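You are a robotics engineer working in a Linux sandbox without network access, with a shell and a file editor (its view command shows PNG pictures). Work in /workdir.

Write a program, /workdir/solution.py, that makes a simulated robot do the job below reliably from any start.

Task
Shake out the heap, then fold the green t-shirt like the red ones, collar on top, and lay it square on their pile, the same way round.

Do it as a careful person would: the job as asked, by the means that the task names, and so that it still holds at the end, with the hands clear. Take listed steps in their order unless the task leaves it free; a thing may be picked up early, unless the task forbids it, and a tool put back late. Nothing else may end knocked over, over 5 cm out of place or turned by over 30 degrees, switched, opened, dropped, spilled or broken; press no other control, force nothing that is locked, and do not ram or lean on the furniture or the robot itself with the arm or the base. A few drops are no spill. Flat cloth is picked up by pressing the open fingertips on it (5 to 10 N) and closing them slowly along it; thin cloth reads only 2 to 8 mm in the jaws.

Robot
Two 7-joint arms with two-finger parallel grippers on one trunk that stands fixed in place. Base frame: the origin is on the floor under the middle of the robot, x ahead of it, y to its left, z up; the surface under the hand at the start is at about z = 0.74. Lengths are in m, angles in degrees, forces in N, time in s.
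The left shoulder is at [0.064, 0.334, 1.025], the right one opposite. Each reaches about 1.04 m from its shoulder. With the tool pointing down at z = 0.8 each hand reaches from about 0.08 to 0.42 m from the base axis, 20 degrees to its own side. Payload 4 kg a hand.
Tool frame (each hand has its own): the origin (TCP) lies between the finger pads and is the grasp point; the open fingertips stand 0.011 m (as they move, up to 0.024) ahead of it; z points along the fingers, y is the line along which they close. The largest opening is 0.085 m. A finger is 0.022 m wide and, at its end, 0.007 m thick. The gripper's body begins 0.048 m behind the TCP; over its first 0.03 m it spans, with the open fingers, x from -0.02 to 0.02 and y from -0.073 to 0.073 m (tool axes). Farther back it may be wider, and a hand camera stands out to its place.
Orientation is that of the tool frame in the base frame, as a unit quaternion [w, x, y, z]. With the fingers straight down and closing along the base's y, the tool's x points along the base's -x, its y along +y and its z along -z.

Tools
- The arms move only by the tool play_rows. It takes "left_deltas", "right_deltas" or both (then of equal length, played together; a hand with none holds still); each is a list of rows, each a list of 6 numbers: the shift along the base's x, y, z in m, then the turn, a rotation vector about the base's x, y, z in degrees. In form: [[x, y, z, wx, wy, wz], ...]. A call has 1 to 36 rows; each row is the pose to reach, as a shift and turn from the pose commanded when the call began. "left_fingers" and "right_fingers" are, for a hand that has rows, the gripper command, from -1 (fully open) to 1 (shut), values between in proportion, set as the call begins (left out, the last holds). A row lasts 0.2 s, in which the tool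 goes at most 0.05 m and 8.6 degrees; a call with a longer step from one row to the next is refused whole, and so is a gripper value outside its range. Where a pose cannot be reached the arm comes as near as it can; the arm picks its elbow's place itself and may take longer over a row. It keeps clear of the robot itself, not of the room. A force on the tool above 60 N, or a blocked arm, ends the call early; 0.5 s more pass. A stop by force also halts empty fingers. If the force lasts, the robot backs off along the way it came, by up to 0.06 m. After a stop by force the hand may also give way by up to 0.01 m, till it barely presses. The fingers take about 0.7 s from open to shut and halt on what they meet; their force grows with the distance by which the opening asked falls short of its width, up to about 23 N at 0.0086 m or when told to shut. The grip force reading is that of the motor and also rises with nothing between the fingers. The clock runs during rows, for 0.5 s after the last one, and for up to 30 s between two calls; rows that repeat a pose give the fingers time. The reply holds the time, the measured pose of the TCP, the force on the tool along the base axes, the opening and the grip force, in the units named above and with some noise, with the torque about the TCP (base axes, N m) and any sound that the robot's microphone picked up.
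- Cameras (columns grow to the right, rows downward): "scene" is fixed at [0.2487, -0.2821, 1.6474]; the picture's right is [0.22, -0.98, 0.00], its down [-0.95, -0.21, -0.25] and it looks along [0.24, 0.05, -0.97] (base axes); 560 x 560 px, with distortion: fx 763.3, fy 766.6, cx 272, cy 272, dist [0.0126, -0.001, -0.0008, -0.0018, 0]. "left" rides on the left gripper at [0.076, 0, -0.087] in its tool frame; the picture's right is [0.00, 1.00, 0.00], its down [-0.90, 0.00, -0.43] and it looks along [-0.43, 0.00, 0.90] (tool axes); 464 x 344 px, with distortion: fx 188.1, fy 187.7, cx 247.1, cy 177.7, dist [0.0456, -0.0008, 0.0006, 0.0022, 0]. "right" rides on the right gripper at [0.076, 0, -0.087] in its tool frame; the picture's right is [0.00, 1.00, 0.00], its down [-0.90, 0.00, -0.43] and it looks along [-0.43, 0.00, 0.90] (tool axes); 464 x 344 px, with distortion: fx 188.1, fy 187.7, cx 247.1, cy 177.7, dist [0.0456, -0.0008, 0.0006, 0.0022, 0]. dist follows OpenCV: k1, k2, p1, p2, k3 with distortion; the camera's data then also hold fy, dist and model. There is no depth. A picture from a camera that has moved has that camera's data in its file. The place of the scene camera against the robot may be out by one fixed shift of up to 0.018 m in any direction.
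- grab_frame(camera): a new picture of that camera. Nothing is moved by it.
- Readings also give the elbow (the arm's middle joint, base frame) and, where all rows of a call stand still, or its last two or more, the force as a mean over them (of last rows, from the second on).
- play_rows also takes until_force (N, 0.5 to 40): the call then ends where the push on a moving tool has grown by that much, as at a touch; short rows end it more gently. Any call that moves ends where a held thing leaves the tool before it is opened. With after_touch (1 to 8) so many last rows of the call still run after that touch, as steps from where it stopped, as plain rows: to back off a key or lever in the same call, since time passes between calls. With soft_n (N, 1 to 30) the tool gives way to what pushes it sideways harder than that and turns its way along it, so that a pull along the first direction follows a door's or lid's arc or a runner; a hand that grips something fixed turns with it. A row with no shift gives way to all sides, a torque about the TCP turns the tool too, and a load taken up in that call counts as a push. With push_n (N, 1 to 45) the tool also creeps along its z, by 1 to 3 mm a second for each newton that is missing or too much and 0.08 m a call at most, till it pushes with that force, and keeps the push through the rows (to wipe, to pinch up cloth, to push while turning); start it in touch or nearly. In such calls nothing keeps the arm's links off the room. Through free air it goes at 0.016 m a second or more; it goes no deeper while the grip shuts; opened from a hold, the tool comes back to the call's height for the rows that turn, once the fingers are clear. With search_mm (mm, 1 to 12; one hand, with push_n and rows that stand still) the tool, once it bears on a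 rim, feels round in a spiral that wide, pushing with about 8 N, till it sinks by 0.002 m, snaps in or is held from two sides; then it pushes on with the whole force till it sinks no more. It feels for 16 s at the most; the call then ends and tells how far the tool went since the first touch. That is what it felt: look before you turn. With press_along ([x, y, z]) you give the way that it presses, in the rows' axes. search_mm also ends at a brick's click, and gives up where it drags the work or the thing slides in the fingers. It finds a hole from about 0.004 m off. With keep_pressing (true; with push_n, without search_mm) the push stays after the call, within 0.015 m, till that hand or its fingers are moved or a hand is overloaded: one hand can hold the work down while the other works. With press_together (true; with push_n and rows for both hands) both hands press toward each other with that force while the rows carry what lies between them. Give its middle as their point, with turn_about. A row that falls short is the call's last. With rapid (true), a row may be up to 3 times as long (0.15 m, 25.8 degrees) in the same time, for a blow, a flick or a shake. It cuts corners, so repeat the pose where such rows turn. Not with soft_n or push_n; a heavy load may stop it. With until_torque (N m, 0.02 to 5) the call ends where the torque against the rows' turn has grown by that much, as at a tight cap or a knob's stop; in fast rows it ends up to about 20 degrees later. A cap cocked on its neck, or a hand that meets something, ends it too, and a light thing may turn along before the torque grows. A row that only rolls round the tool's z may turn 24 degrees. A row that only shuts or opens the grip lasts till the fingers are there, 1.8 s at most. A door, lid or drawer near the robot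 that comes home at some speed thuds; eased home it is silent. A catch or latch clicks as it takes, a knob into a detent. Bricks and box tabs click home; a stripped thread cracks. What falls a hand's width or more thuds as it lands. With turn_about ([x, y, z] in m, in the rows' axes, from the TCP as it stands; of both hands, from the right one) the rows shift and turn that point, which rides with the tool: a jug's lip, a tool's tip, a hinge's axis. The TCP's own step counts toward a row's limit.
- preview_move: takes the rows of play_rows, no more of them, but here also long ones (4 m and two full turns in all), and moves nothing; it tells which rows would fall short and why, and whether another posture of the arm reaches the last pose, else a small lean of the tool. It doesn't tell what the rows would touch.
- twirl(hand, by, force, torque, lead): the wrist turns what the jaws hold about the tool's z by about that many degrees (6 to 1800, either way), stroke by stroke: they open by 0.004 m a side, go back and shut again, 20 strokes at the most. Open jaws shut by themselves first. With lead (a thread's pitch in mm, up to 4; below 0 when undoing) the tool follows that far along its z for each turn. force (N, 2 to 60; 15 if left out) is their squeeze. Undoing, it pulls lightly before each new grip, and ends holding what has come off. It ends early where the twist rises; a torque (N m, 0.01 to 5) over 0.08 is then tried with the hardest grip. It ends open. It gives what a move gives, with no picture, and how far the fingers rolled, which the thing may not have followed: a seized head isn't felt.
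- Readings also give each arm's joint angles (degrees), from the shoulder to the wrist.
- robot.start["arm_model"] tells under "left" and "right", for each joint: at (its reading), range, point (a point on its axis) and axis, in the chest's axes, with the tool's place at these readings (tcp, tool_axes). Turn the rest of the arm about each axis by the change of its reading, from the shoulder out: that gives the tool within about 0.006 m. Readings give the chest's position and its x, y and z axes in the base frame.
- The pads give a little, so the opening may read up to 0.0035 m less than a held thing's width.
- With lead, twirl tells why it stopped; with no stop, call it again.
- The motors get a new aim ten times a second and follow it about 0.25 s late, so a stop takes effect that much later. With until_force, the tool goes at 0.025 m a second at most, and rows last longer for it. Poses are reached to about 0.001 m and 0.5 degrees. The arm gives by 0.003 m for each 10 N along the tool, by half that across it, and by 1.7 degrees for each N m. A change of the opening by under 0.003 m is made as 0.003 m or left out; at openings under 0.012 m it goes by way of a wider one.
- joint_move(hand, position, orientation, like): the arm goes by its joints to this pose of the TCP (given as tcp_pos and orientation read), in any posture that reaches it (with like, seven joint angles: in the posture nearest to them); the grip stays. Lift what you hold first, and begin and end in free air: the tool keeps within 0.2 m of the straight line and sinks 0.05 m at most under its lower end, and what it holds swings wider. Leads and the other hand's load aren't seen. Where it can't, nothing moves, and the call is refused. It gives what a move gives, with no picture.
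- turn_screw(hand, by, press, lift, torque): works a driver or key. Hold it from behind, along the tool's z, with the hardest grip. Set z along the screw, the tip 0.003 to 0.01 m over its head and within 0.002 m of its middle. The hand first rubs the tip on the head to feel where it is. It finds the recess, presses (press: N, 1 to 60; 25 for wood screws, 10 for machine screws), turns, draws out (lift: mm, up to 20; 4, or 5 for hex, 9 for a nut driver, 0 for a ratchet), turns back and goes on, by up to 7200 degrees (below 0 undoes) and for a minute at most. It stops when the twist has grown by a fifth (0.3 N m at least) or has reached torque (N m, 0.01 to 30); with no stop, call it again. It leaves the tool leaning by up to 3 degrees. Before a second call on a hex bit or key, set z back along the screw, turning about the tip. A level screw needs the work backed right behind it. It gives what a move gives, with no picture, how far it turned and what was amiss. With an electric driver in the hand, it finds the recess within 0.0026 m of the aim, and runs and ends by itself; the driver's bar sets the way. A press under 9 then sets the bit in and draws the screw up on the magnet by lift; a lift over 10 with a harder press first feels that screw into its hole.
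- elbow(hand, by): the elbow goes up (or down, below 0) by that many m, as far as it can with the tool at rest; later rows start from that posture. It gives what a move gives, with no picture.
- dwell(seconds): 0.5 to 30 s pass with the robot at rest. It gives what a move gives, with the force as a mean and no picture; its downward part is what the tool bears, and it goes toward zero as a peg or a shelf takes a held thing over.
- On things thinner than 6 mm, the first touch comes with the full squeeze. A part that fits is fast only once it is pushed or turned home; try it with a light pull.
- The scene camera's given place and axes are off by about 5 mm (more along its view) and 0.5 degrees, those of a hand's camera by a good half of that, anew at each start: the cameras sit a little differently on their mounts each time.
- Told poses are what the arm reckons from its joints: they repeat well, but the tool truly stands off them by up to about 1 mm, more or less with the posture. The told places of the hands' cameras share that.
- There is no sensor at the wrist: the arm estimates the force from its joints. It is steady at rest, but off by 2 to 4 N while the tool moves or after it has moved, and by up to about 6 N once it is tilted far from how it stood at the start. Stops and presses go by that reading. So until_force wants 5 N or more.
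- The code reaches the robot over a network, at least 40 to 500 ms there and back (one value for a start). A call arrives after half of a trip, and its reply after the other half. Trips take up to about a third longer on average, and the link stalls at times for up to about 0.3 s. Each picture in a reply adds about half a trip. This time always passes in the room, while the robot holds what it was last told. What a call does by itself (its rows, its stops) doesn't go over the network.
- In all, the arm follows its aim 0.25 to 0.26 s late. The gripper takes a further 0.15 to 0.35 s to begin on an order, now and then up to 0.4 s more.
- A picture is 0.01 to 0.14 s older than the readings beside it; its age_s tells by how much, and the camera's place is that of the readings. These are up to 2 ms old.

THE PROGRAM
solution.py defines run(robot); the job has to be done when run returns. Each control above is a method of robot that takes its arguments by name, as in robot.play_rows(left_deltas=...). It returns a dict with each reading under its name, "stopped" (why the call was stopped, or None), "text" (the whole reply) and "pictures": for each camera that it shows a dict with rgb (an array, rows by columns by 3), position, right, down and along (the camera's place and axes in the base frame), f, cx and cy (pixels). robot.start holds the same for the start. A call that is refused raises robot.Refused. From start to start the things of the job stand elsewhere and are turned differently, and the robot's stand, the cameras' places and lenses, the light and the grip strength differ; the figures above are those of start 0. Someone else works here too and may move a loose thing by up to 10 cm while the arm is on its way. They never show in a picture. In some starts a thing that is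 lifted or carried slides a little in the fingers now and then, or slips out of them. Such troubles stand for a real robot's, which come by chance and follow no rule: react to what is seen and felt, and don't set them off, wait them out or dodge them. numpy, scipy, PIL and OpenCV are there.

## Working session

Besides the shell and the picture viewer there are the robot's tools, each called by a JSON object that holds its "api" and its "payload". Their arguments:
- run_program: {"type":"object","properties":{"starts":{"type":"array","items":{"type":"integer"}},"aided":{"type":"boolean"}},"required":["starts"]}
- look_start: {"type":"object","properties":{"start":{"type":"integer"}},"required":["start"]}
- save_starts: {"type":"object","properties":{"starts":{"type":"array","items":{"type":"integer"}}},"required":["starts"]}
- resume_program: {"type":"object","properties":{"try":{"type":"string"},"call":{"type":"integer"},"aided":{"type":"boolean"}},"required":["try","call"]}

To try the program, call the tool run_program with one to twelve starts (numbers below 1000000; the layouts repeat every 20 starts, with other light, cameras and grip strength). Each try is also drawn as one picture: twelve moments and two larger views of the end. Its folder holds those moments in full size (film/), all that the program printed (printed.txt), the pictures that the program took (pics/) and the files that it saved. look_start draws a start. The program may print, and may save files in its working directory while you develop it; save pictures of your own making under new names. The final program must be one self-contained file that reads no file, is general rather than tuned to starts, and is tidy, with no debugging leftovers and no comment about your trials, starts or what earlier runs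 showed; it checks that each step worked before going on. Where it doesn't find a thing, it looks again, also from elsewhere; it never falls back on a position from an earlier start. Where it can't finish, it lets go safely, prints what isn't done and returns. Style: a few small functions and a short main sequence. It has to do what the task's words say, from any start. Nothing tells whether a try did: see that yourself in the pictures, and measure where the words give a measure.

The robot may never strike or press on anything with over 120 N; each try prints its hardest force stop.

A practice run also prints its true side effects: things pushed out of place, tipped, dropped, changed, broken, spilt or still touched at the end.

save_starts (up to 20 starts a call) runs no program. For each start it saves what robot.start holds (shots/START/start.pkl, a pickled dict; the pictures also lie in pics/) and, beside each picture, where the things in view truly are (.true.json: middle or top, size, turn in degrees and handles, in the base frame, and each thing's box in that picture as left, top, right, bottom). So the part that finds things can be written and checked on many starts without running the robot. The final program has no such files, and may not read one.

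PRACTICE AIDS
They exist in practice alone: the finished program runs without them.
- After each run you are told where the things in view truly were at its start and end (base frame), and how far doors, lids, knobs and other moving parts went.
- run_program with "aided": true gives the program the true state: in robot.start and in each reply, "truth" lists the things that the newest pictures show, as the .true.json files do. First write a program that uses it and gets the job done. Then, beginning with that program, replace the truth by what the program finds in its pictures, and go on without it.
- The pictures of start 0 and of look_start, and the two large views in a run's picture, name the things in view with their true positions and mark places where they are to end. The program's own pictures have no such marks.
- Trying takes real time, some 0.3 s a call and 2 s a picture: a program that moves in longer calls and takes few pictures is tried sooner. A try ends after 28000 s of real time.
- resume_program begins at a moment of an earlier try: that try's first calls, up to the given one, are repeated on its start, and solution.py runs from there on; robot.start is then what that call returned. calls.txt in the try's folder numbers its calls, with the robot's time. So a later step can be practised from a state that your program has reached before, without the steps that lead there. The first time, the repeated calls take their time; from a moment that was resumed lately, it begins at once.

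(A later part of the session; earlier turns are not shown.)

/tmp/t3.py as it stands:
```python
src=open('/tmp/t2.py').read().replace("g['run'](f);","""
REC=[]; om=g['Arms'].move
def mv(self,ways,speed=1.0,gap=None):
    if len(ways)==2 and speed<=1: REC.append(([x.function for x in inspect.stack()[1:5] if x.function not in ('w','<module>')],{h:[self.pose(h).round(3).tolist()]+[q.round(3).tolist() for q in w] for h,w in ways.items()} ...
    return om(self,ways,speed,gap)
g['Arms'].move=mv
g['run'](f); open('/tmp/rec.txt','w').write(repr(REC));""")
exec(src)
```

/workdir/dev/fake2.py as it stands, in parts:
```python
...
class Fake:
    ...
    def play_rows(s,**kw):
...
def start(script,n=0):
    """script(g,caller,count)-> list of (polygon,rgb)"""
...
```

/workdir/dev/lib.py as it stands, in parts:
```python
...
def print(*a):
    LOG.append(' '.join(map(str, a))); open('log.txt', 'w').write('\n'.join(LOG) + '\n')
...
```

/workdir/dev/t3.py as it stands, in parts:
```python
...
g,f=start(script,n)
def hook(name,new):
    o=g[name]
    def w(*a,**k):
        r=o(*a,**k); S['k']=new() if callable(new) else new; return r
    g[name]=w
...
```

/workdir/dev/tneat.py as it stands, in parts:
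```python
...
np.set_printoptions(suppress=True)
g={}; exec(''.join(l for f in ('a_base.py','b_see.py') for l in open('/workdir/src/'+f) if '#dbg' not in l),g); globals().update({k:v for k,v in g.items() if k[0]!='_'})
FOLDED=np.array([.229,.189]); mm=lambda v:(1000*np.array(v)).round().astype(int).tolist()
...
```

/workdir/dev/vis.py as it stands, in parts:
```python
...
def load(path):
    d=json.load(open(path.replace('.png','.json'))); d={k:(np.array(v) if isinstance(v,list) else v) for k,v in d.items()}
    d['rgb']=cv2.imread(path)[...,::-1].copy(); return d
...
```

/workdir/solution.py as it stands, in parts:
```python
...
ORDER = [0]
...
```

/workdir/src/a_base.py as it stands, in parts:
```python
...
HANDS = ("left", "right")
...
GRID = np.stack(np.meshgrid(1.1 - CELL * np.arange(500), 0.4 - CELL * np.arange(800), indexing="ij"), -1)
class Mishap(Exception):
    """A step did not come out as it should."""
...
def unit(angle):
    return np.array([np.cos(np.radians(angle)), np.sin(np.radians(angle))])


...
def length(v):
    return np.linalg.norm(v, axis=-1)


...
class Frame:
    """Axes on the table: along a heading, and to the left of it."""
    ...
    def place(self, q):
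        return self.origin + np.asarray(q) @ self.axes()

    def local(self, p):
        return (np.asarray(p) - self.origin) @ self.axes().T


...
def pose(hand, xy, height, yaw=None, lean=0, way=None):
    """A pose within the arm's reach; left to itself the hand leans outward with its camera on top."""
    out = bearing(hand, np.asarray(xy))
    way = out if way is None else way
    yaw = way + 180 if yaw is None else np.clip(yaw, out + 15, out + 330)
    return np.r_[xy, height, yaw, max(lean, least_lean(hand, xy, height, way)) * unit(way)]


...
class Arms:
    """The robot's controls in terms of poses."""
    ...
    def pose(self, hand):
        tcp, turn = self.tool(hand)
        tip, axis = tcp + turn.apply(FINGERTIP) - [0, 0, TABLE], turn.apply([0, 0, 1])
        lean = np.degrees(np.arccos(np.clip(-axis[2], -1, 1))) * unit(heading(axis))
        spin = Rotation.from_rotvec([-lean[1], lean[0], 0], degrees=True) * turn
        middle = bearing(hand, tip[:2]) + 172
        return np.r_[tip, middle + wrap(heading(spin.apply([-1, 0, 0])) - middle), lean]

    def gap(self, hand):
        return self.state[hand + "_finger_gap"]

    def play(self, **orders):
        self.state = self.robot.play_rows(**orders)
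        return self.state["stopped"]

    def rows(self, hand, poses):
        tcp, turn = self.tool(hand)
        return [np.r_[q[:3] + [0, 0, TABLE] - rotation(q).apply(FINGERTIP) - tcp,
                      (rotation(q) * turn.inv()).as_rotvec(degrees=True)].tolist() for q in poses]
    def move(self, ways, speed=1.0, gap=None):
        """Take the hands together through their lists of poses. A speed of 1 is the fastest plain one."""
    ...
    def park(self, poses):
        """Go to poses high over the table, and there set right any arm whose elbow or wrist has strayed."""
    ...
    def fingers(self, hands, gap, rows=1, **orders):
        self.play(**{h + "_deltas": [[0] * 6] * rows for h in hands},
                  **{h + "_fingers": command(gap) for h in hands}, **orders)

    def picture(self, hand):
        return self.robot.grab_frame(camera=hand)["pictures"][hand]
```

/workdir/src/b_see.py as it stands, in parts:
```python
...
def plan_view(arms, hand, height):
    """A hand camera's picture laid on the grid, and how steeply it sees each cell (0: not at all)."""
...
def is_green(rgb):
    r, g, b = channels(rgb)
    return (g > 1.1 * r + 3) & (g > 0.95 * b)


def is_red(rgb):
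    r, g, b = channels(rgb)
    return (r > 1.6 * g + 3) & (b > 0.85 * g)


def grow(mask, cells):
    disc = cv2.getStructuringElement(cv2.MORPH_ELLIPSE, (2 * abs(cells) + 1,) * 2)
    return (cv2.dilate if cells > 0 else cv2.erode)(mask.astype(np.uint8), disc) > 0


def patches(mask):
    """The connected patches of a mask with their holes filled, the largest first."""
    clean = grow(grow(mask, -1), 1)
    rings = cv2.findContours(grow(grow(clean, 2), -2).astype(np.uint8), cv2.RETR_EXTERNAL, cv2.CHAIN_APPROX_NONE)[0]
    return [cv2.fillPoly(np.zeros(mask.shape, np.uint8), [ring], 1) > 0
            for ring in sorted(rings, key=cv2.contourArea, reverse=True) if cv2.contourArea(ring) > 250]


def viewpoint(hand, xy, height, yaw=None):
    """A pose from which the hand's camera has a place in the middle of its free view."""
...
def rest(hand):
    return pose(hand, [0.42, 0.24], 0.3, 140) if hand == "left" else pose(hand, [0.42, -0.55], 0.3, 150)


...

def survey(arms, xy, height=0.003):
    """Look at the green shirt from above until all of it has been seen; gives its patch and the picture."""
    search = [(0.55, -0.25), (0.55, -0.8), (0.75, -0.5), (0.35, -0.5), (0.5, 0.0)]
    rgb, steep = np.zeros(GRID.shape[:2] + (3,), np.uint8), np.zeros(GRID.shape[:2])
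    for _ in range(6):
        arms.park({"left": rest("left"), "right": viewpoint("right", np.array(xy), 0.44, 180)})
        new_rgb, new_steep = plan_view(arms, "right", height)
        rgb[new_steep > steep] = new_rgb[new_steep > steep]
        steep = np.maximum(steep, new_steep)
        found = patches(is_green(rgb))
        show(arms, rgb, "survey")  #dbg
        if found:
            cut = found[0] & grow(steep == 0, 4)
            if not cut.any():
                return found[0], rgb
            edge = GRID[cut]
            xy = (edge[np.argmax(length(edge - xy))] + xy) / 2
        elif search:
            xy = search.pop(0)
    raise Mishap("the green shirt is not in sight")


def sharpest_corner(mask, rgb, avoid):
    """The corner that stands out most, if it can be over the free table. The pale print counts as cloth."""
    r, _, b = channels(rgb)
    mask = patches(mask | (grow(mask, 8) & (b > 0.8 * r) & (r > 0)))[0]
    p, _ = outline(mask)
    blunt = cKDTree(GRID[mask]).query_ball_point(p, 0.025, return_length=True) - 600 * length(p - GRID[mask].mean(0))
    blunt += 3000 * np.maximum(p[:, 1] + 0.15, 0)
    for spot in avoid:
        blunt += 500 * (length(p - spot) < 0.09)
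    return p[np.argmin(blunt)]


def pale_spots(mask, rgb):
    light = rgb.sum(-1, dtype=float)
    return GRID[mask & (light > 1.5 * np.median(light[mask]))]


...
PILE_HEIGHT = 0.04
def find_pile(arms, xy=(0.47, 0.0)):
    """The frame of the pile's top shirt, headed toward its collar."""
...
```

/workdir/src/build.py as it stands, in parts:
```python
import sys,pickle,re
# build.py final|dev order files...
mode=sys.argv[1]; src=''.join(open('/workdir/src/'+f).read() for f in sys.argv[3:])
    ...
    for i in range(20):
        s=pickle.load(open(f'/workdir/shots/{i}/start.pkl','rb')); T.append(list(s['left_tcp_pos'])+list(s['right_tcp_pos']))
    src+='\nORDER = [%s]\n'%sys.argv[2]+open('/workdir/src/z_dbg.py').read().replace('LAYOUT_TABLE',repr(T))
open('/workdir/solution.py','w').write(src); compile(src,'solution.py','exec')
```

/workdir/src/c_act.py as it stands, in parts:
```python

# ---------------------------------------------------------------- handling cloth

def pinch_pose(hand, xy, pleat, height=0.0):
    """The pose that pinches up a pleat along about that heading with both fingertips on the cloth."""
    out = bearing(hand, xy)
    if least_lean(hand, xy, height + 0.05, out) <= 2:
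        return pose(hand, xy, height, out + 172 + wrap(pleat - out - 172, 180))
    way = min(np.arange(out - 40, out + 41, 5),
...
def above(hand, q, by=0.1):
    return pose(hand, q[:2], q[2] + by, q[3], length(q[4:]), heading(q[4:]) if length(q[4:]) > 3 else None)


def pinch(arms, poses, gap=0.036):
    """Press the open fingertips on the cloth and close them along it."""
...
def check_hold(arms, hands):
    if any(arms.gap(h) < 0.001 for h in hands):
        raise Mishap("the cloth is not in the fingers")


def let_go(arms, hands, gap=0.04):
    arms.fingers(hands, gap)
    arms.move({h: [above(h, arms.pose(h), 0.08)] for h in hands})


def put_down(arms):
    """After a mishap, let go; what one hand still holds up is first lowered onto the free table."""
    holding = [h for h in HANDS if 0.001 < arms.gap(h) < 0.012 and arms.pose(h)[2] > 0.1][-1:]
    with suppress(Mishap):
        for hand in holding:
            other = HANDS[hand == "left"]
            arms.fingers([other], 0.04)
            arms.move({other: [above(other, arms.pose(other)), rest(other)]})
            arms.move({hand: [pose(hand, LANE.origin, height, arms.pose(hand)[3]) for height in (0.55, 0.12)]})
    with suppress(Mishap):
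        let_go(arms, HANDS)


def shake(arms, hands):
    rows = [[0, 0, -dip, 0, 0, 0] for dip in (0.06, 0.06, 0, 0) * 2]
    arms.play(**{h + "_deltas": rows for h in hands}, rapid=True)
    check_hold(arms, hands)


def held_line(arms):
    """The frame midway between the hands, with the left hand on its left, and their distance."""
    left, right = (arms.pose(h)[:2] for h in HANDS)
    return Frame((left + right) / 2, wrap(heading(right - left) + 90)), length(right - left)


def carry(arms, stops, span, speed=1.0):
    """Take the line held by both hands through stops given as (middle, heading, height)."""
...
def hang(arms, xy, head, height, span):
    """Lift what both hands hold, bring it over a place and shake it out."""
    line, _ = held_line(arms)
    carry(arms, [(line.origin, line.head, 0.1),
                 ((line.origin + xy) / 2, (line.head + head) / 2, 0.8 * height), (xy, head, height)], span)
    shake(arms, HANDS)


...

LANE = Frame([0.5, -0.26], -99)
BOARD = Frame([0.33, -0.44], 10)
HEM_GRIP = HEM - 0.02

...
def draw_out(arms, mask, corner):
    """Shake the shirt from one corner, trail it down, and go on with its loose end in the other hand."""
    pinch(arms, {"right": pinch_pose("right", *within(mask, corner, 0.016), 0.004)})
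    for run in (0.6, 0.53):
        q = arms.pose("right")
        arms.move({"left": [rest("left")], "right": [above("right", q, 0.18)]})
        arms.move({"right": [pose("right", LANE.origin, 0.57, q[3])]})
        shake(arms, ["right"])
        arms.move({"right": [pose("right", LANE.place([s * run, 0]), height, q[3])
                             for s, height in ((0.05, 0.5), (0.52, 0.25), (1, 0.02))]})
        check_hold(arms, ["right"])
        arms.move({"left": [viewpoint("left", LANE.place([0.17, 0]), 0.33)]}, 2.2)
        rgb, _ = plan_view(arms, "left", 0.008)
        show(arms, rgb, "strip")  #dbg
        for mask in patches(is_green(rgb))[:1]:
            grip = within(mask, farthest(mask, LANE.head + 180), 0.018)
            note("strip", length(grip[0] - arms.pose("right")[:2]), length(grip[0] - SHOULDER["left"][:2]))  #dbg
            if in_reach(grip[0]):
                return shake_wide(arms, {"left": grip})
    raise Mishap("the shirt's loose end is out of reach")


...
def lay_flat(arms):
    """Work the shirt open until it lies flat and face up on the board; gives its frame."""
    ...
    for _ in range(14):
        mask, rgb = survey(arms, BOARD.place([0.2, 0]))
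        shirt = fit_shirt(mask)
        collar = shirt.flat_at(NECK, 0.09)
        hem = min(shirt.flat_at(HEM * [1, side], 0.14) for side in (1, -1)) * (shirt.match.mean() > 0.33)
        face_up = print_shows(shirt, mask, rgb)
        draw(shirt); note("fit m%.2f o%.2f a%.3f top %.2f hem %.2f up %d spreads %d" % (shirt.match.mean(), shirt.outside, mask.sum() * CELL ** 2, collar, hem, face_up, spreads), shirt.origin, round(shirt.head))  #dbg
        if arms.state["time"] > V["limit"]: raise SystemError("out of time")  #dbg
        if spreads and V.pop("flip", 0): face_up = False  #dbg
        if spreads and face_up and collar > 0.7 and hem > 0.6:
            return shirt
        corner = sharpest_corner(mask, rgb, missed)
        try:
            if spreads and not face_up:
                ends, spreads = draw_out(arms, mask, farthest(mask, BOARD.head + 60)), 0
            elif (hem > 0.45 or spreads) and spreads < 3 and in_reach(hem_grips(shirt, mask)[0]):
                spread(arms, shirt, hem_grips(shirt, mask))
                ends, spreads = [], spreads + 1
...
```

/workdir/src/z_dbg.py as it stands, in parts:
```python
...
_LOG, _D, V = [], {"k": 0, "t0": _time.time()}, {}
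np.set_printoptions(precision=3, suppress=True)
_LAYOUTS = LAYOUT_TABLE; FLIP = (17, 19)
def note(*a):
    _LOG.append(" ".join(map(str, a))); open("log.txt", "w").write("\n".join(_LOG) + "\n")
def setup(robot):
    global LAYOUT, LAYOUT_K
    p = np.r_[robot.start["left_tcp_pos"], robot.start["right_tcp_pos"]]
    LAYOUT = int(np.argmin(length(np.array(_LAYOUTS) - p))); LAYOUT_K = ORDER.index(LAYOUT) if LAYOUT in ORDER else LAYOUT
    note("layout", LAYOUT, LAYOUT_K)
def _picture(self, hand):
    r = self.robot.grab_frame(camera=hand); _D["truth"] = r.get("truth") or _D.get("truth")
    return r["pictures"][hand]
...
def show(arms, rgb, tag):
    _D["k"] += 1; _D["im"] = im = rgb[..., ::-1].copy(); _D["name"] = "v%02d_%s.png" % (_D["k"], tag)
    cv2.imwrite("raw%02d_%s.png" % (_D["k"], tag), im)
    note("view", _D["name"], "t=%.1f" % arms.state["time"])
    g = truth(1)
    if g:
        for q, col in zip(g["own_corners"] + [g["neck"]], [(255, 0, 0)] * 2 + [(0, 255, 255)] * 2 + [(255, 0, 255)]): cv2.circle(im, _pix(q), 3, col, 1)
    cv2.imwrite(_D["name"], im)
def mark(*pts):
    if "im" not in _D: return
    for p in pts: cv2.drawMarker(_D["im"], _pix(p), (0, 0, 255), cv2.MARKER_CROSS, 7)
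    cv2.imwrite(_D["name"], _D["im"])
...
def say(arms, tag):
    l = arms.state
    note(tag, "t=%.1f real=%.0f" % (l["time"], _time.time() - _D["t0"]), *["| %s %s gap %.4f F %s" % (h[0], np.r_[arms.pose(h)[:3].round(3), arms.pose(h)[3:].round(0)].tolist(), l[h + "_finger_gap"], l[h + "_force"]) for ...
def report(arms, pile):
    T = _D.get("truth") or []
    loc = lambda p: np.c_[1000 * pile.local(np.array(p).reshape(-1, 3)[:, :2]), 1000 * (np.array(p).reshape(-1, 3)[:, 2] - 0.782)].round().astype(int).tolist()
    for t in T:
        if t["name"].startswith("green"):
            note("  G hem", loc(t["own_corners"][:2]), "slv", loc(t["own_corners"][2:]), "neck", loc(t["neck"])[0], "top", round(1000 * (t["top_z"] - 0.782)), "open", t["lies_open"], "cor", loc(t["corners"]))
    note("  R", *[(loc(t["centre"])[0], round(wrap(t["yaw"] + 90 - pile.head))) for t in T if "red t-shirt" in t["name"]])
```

View /tmp/a.png

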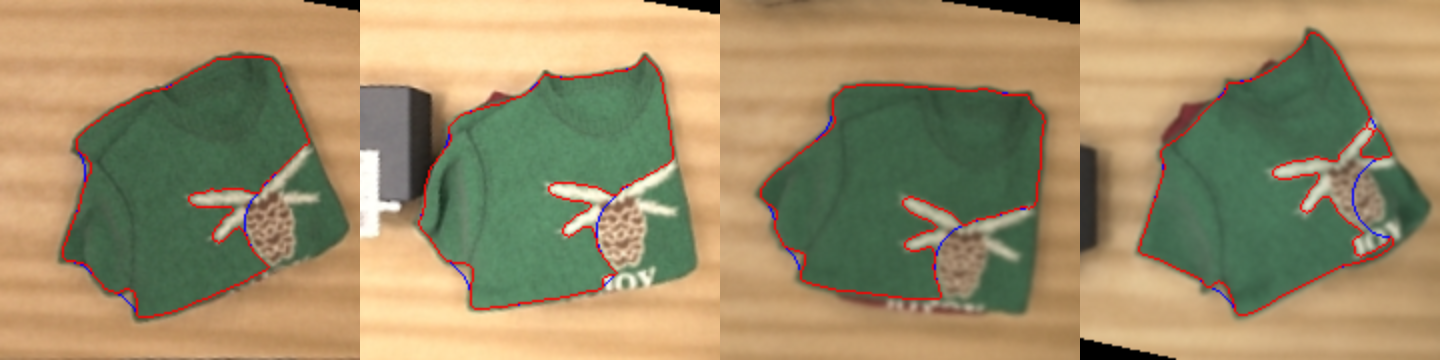

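```bash
cd /workdir/src
python - <<'E'
def sub(f,a,b):
    s=open(f).read(); assert s.count(a)==1,(f,a,s.count(a)); open(f,'w').write(s.replace(a,b))
sub('a_base.py','''        self.state = self.robot.play_rows(**orders)
        return self.state["stopped"]
''','''        try:
            self.state = self.robot.play_rows(**orders)
        except self.robot.Refused as refusal:
            raise Mishap(refusal)
        return self.state["stopped"]
''')
sub('b_see.py','''    """The corner that stands out most, if it can be over the free table. The pale print counts as cloth."""''',
'''    """The corner that stands out most, away from the red shirts and from places to avoid."""''')
sub('b_see.py','''    mask = patches(mask | (grow(mask, 8) & (b > 0.8 * r) & (r > 0)))[0]
''','''    pale_print = grow(mask, 8) & (b > 0.8 * r) & (r > 0)
    mask = patches(mask | pale_print)[0]
''')
sub('b_see.py','''    for spot in avoid:
        blunt += 500 * (length(p - spot) < 0.09)
''','''    for spots in avoid + [GRID[red] for red in patches(is_red(rgb))]:
        blunt += 500 * (cKDTree(np.atleast_2d(spots)).query(p)[0] < 0.07)
''')
sub('b_see.py','''def survey(arms, xy, height=0.003):''','''def survey(arms, xy):''')
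sub('b_see.py','''plan_view(arms, "right", height)''','''plan_view(arms, "right", 0.003)''')
sub('c_act.py','''def put_down(arms):
    """After a mishap, let go; what one hand still holds up is first lowered onto the free table."""
    holding = [h for h in HANDS if 0.001 < arms.gap(h) < 0.012 and arms.pose(h)[2] > 0.1][-1:]
    with suppress(Mishap):
        for hand in holding:
            other = HANDS[hand == "left"]
            arms.fingers([other], 0.04)
            arms.move({other: [above(other, arms.pose(other)), rest(other)]})
            arms.move({hand: [pose(hand, LANE.origin, height, arms.pose(hand)[3]) for height in (0.55, 0.12)]})
    with suppress(Mishap):
        let_go(arms, HANDS)
''','''def carry_off(arms, hand):
    """Lift what a hand holds clear of everything and lower it onto the free table."""
    q = arms.pose(hand)
    stops = (q[:2], 0.45), (LANE.origin, 0.55), (LANE.place([0.14, 0]), 0.1)
    arms.move({hand: [pose(hand, xy, height, q[3]) for xy, height in stops]})


def put_down(arms):
    """After a mishap, let go; what is still held up is first brought to the free table."""
    holding = [h for h in HANDS if 0.001 < arms.gap(h) < 0.012 and arms.pose(h)[2] > 0.1]
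    with suppress(Mishap):
        for hand in holding[-1:]:
            other = HANDS[hand == "left"]
            let_go(arms, [other])
            arms.move({other: [rest(other)]})
            carry_off(arms, hand)
    with suppress(Mishap):
        let_go(arms, HANDS)
''')
sub('c_act.py','''LANE = Frame([0.5, -0.26], -99)
BOARD = Frame([0.33, -0.44], 10)
HEM_GRIP''','''HEM_GRIP''')
sub('c_act.py','''# ---------------------------------------------------------------- handling cloth
''','''# ---------------------------------------------------------------- handling cloth

# Room to work on the free half of the table: a lane to draw the shirt out along, a board to spread it on.
LANE = Frame([0.5, -0.26], -99)
BOARD = Frame([0.33, -0.44], 10)

''')
sub('c_act.py','''        shake(arms, ["right"])
''','''        fault(arms, "draw")  #dbg
        shake(arms, ["right"])
''')
sub('c_act.py','''    shake(arms, HANDS)
''','''    fault(arms, "hang%d" % (100 * height + 0.5))  #dbg
    shake(arms, HANDS)
''')
E
cat > d_fold.py <<'E'


# ---------------------------------------------------------------- folding

FOLDED = np.array([0.229, 0.189])
FOLD_LINE = 0.219
CREASE_GRIP, CREASE_GAP = 0.06, 0.052


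def lay_halved(arms, shirt, pile):
    """Lift the shirt by its fold line, so that it hangs double, and trail it onto the pile, chest up."""
    spots = shirt.place([(FOLD_LINE, -0.11), (FOLD_LINE, 0.11)])
    pinch(arms, {h: pinch_pose(h, p, shirt.head + 90, 0.002) for h, p in zip(HANDS, spots)})
    line, span = held_line(arms)
    far, near = pile.place([(0.13, 0.012), (-0.092, 0.012)])
    carry(arms, [(line.origin, line.head, 0.12), (line.origin, line.head, 0.31), (far, pile.head, 0.31)], span)
    say(arms, "hung"); fault(arms, "hung"); check_hold(arms, HANDS)  #dbg
    carry(arms, [(far, pile.head, PILE_HEIGHT + 0.22), (near, pile.head, PILE_HEIGHT + 0.012)], span, 0.7)
    let_go(arms, HANDS, 0.035)


def crease(pile, side, out, height):
    """Both hands in a row along one side of the pile (1 left, -1 right), leaning apart.

    The arm that reaches across takes the near end, unless the pile stands too far off for that."""
    far_off = pile.place([0, -0.1])[0] > 0.55
    near, far = HANDS[::-1] if side > 0 or far_off else HANDS
    spots = pile.place([(-0.079, side * out), (0.061, side * out)])
    lean = np.clip(170 * (pile.origin[0] - 0.353), 0, 24)
    yaw = pile.head + (180 if far_off else 360 if near == "right" else 0)
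    poses = {near: pose(near, spots[0], PILE_HEIGHT + height, yaw, lean, pile.head),
             far: pose(far, spots[1], PILE_HEIGHT + height, pile.head + 180)}
    poses[far][4:] -= (24 - lean) * unit(pile.head)
    return poses


def turn_under(arms, pile, side, end):
    """Lift one side by its crease until the flap with the sleeve hangs, and lay it back over the flap."""
    pinch(arms, crease(pile, side, CREASE_GRIP, 0.006), CREASE_GAP)
    stops = [crease(pile, side, out, height) for out, height in ((0.022, 0.075), (-0.09, 0.135), (end, 0.016))]
    arms.move({h: [q[h] for q in stops[:2]] for h in HANDS})
    say(arms, "up"); fault(arms, "up%d" % side)  #dbg
    arms.move({h: [stops[2][h]] for h in HANDS}, 0.7)
    say(arms, "down")  #dbg
    check_hold(arms, HANDS)
    let_go(arms, HANDS, 0.03)


def look_at_pile(arms, pile):
    """The green shirt's patch, print included, if it lies on the pile, and the picture."""
    arms.park({"left": viewpoint("left", pile.origin, 0.42, 170), "right": rest("right")})
    rgb, _ = plan_view(arms, "left", PILE_HEIGHT + 0.012)
    show(arms, rgb, "end"); report(arms, pile); mark(*pile.place(np.array([(1, 1), (1, -1), (-1, 1), (-1, -1)]) * FOLDED / 2))  #dbg
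    top = (np.abs(pile.local(GRID)) < FOLDED / 2).all(-1)
    parts = [part for part in patches(is_green(rgb)) if (part & top).any()]
    return patches(grow(grow(np.any(parts, 0), 20), -20))[0] if parts else None, rgb


def inspect(arms, pile, slack):
    """Check that the shirt covers the pile, chest up, its near, right, far and left edge out by at most the slack.

    Gives the places of its cloth and of its print."""
    mask, rgb = look_at_pile(arms, pile)
    if mask is None:
        raise Mishap("the shirt is not on the pile")
    cloth, chest = pile.local(GRID[mask]), pile.local(pale_spots(grow(mask, -5), rgb))
    edges = np.r_[-cloth.min(0), cloth.max(0)] - np.tile(FOLDED / 2, 2)
    bare = any((red & grow(mask, 3)).any() and (red & ~grow(mask, 12)).any() for red in patches(is_red(rgb)))
    note("result", (1000 * edges).round(), "print", len(chest), "bare", bare); fault(arms, "see%d" % (1000 * np.ravel(slack)[-3:][0]))  #dbg
    if bare or len(chest) < 400 or (edges < -0.024).any() or (edges > slack).any():
        raise Mishap("the shirt does not lie square on the pile")
    return cloth, chest


def check_neat(cloth, chest):
    """Check the folded shirt's size, that its print is in the middle, and that only the collar's tips stick out."""
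    low, high = np.percentile(cloth, [5, 95], axis=0)
    middle, body = (low + high) / 2, (high - low) / 0.9
    sticks_out = np.r_[middle - cloth.min(0), cloth.max(0) - middle] - np.tile(body / 2, 2)
    note("neat size", 1000 * (np.ptp(cloth, axis=0) - FOLDED), "sticks", (1000 * sticks_out).round(), "print", 1000 * (np.median(chest[:, 1]) - middle[1]))  #dbg
    if ((np.abs(np.ptp(cloth, axis=0) - FOLDED) > 0.023).any() or abs(np.median(chest[:, 1]) - middle[1]) > 0.025
            or (sticks_out > [0.015, 0.015, 0.022, 0.015]).any()):
        raise Mishap("the fold is not neat")


def fold(arms, shirt, pile):
    lay_halved(arms, shirt, pile)
    inspect(arms, pile, [0.025, 0.15, 0.025, 0.15])
    turn_under(arms, pile, -1, 0.097)
    inspect(arms, pile, [0.03, 0.045, 0.03, 0.15])
    turn_under(arms, pile, 1, 0.079)
    check_neat(*inspect(arms, pile, 0.023))


def take_off(arms, pile):
    """Take a spoilt fold back to the free table. It is held by its middle, so that no red shirt comes along."""
    mask, _ = look_at_pile(arms, pile)
    if mask is not None:
        depth = ndimage.distance_transform_edt(mask)
        pinch(arms, {"left": pinch_pose("left", GRID[depth == depth.max()][0], pile.head, PILE_HEIGHT)})
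        carry_off(arms, "left")
        check_hold(arms, ["left"])
        let_go(arms, ["left"])


def run(robot):
    arms, pile = Arms(robot), None
    setup(robot); V.update(limit=620)  #dbg
    for _ in range(3):
        try:
            if pile:
                take_off(arms, pile)
            shirt = lay_flat(arms)
            pile = find_pile(arms)
            fold(arms, shirt, pile)
            return
        except SystemError: return  #dbg
        except Mishap as mishap:
            note("MISHAP end", mishap); say(arms, "mishap")  #dbg
            print("This attempt failed:", mishap)
            put_down(arms)
    print("Not done: the green shirt does not lie neatly folded on the pile.")
E
python - <<'E'
def sub(f,a,b):
    s=open(f).read(); assert s.count(a)==1,(f,a,s.count(a)); open(f,'w').write(s.replace(a,b))
sub('z_dbg.py','''_LAYOUTS = LAYOUT_TABLE; FLIP = (17, 19)
''','''_LAYOUTS = LAYOUT_TABLE
FAULTS = {13: ("see23", ()), 10: ("see23", ()), 4: ("see23", ()), 5: ("see150", ()), 0: ("hung", ("left",)), 1: ("hung", ("right",)),
          2: ("hung", HANDS), 3: ("up-1", ("left",)), 6: ("up1", ("left",)), 7: ("hang43", ("right",)), 8: ("hang48", ("left",)), 11: ("draw", ("right",))} if ORDER == [1] else {}
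def fault(arms, tag):
    f = FAULTS.get(LAYOUT)
    if f and f[0] == tag:
        del FAULTS[LAYOUT]; note("FAULT", f)
        if not f[1]: raise Mishap("injected")
        arms.fingers(f[1], 0.04, 4); arms.fingers(f[1], 0, 6); say(arms, "after fault")
''')
sub('z_dbg.py','''    global LAYOUT, LAYOUT_K
    p = np.r_[robot.start["left_tcp_pos"], robot.start["right_tcp_pos"]]
    LAYOUT = int(np.argmin(length(np.array(_LAYOUTS) - p))); LAYOUT_K = ORDER.index(LAYOUT) if LAYOUT in ORDER else LAYOUT
    note("layout", LAYOUT, LAYOUT_K)
''','''    global LAYOUT
    R = [t for t in robot.start.get("truth") or [] if "red t-" in t["name"] and t["centre"][2] > 0.76]
    LAYOUT = int(np.argmin(length(np.array(_LAYOUTS) - R[0]["centre"]))) if R else -1
    note("layout", LAYOUT)
''')
sub('build.py','''        s=pickle.load(open(f'/workdir/shots/{i}/start.pkl','rb')); T.append(list(s['left_tcp_pos'])+list(s['right_tcp_pos']))
''','''        A=sum([json.load(open(f))['things'] for f in glob.glob('/workdir/shots/%d/pics/*.true.json'%i)],[])
        T.append([t for t in A if 'red t-' in t['name'] and t['centre'][2]>0.76][0]['centre'])
''')
sub('build.py','import sys,pickle,re','import sys,json,glob')
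sub('c_act.py','''        if spreads and V.pop("flip", 0): face_up = False  #dbg
''','')
E
python build.py dev 1 a_base.py b_see.py c_act.py d_fold.py; cat ../dev/t3.py; sed -n 1,80p ../dev/fake2.py
```

```text
import sys; sys.path.insert(0,'/workdir/dev')
from fake2 import *
G=(50,110,70); n=int(sys.argv[1])
S={'k':'heap'}
def rect(F,a,b,w): return F.place([(a,w),(b,w),(b,-w),(a,-w)])
def script(g,f,st):
    F=g['Frame']; B=g['BOARD']; B=F(B.place([.418,0]),B.head+180); P=g['PATTERN']; PL=F([.46,-.0],10); out=[(rect(PL,-.11,.11,.09),(170,50,70))]; k=S['k']
    if st[0]=='draw_out': return out+[(g['LANE'].place([(.15,0),(.3,.06),(.61,0),(.3,-.06)]),G)]
    if k=='heap': out+=[(rect(F([.5,-.4],0),-.1,.1,.1),G)]
    if k=='T': out+=[(np.array([(.67,-.26),(.63,-.73),(.45,-.6),(.35,-.36)]),G)]
    if k=='hem': T=F([.75,-.5],175); out+=[(T.place(P[P[:,0]>.1]),G)]
    if k=='flat': out+=[(B.place(P),G),(rect(B,.12,.2,.03),(230,230,220))]
    if k=='bundle': out+=[(rect(PL,-.112,.112,.096),G),(rect(PL,-.06,.02,.03),(230,230,220))]
    return out
g,f=start(script,n)
def hook(name,new):
    o=g[name]
    def w(*a,**k):
        r=o(*a,**k); S['k']=new() if callable(new) else new; return r
    g[name]=w
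hook('shake_wide',lambda:'T' if S['k']=='heap' else 'hem'); hook('spread','flat'); hook('lay_halved','bundle')
g['run'](f); print('dry ok',f.s['time'])
"""Kinematic stand-in with scripted plan views: catches coding and reach errors only."""
import pickle,sys,json,numpy as np,os,cv2,inspect
sys.path.insert(0,'/workdir/dev'); os.makedirs('/tmp/dry',exist_ok=True); os.chdir('/tmp/dry')
import kin
from scipy.spatial.transform import Rotation as Rot
class Fake:
    class Refused(Exception): pass
    def __init__(s,n=0):
        s.start=pickle.load(open(f'/workdir/shots/{n}/start.pkl','rb')); s.s=dict(s.start); s.q={h:np.array(s.s[h+'_joint angles']) for h in ('left','right')}; s.truth=None; s.rel=0
    def play_rows(s,**kw):
        s.s=dict(s.s); s.s['stopped']=None
        for h in ('left','right'):
            rows=kw.get(h+'_deltas')
            if rows is None: continue
            rows=np.array(rows,float); assert 1<=len(rows)<=36; n=len(rows)
            d=np.diff(np.vstack([np.zeros(6),rows]),axis=0); k=3 if kw.get('rapid') else 1
            assert np.linalg.norm(d[:,:3],axis=1).max()<=0.05*k,np.linalg.norm(d[:,:3],axis=1).max()
            Rs=Rot.from_rotvec(np.vstack([np.zeros(3),rows[:,3:]]),degrees=True); assert np.degrees((Rs[1:]*Rs[:-1].inv()).magnitude()).max()<=8.6*k
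            w,x,y,z=s.s[h+'_orientation']; R0=Rot.from_quat([x,y,z,w]); p0=np.array(s.s[h+'_tcp_pos']); worst=0
            for i,r in enumerate(rows):
                s.q[h][2]*=0.9; s.q[h],e=kin.ik(h,p0+r[:3],Rs[i+1]*R0,s.q[h],25); worst=max(worst,e)
            if worst>0.002: print('IK',h,'%.3f end %.3f'%(worst,e),(p0+rows[-1,:3]).round(2),s.q[h].round(0),[f.function for f in inspect.stack()[2:6]])
            q=(Rs[-1]*R0).as_quat(); s.s[h+'_orientation']=[q[3],*q[:3]]; s.s[h+'_tcp_pos']=list(p0+rows[-1,:3]); s.s[h+'_joint angles']=s.q[h].round(0).tolist()
            if h+'_fingers' in kw: s.s[h+'_finger_gap']=max(0.004,(1-kw[h+'_fingers'])*0.0425)
            if kw.get('push_n'): s.s[h+'_force']=[0,0,7.]
        A,B=(kin.fk(h,s.q[h],True) for h in ('left','right'))
        seg=lambda F:np.vstack([np.linspace(a,b,12) for a,b in ((F[2][1],F[2][3]),(F[2][3],F[2][5]),(F[2][5],F[0]))])
        D=np.linalg.norm(seg(A)[:,None]-seg(B),axis=2)
        if D[:30].min()<0.13 or D[:,:30].min()<0.13: print('near arms %.2f'%D.min(),A[0].round(2),B[0].round(2),[f.function for f in inspect.stack()[2:6]])
        s.s['time']+=0.55+0.2*n; return s.s
    def joint_move(s,hand,position,orientation,like):
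        w,x,y,z=orientation; s.q[hand],e=kin.ik(hand,np.array(position),Rot.from_quat([x,y,z,w]),like); s.s=dict(s.s); s.s[hand+'_joint angles']=s.q[hand].round(0).tolist(); return s.s
    def grab_frame(s,camera):
        r=dict(s.s); P=dict(s.start['pictures'])
        if camera!='scene':
            w,x,y,z=s.s[camera+'_orientation']; R=Rot.from_quat([x,y,z,w]); p=dict(P[camera])
            p.update(position=np.array(s.s[camera+'_tcp_pos'])+R.apply([.076,0,-.087]),right=R.apply([0,1,0]),down=R.apply([-.902,0,-.431]),along=R.apply([-.431,0,.902])); P[camera]=p
        r['pictures']=P; r['truth']=s.truth; return r
def start(script,n=0):
    """script(g,caller,count)-> list of (polygon,rgb)"""
    g={}; exec(open('/workdir/solution.py').read(),g); f=Fake(n); real=g['plan_view']; count={}
    def fake_view(arms,hand,height):
        _,steep=real(arms,hand,height); st=[x.function for x in inspect.stack()[1:5]]; who=st[0]
        im=np.full(steep.shape+(3,),(210,170,110),np.uint8)
        for poly,col in script(g,f,st): cv2.fillPoly(im,[np.array([[(0.4-p[1])/.002,(1.1-p[0])/.002] for p in poly]).round().astype(np.int32)],col)
        return im*(steep>0)[...,None],steep
    g['plan_view']=fake_view
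    return g,f
```

```bash
cd /workdir; python - <<'E'
s=open('dev/t3.py').read()
s=s.replace("PL=F([.46,-.0],10)","PL=F(PP[:2],PP[2])").replace("G=(50,110,70);","G=(50,110,70); PP=[float(x) for x in sys.argv[3:6]] or [.46,0,10];")
s=s.replace("g['run'](f)","""hook('take_off','heap')
if len(sys.argv)>2 and 'setup' in g: g['setup']=lambda r:g.__setitem__('LAYOUT',int(sys.argv[2]))
g['run'](f)""")
open('dev/t3.py','w').write(s)
E
cd /tmp/dry; for a in "4 13 .406 .107 11" "4 4 .58 -.047 28" "4 10 .465 -.105 -9"; do echo == $a; python /workdir/dev/t3.py $a; grep -c . log.txt; grep -E "FAULT|MISHAP|neat|result" log.txt; done
```

```text
== 4 13 .406 .107 11
This attempt failed: injected
dry ok 227.99999999999997
97
result [-1.  2. -1.  2.] print 1279 bare False
result [-1.  2. -1.  2.] print 1279 bare False
result [-1.  2. -1.  2.] print 1279 bare False
FAULT ('see23', ())
MISHAP end injected
result [-1.  2. -1.  2.] print 1279 bare False
result [-1.  2. -1.  2.] print 1279 bare False
result [-1.  2. -1.  2.] print 1279 bare False
neat size [-2.738  4.924] sticks [0. 0. 0. 0.] print 0.05180585550858178
== 4 4 .58 -.047 28
This attempt failed: injected
dry ok 215.99999999999991
95
result [-2.  3. -2.  3.] print 1281 bare False
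result [-2.  3. -2.  3.] print 1281 bare False
result [-2.  3. -2.  3.] print 1281 bare False
FAULT ('see23', ())
MISHAP end injected
result [-2.  3. -2.  3.] print 1281 bare False
result [-2.  3. -2.  3.] print 1281 bare False
result [-2.  3. -2.  3.] print 1281 bare False
neat size [-3.026  6.563] sticks [0. 1. 0. 1.] print 0.18888886600844068
== 4 10 .465 -.105 -9
This attempt failed: injected
dry ok 223.99999999999991
97
result [-2.  3. -1.  2.] print 1286 bare False
result [-2.  3. -1.  2.] print 1286 bare False
result [-2.  3. -1.  2.] print 1286 bare False
FAULT ('see23', ())
MISHAP end injected
result [-2.  3. -1.  2.] print 1286 bare False
result [-2.  3. -1.  2.] print 1286 bare False
result [-2.  3. -1.  2.] print 1286 bare False
neat size [-3.116  5.32 ] sticks [1. 0. 1. 0.] print -1.2235786216424193e-06
```

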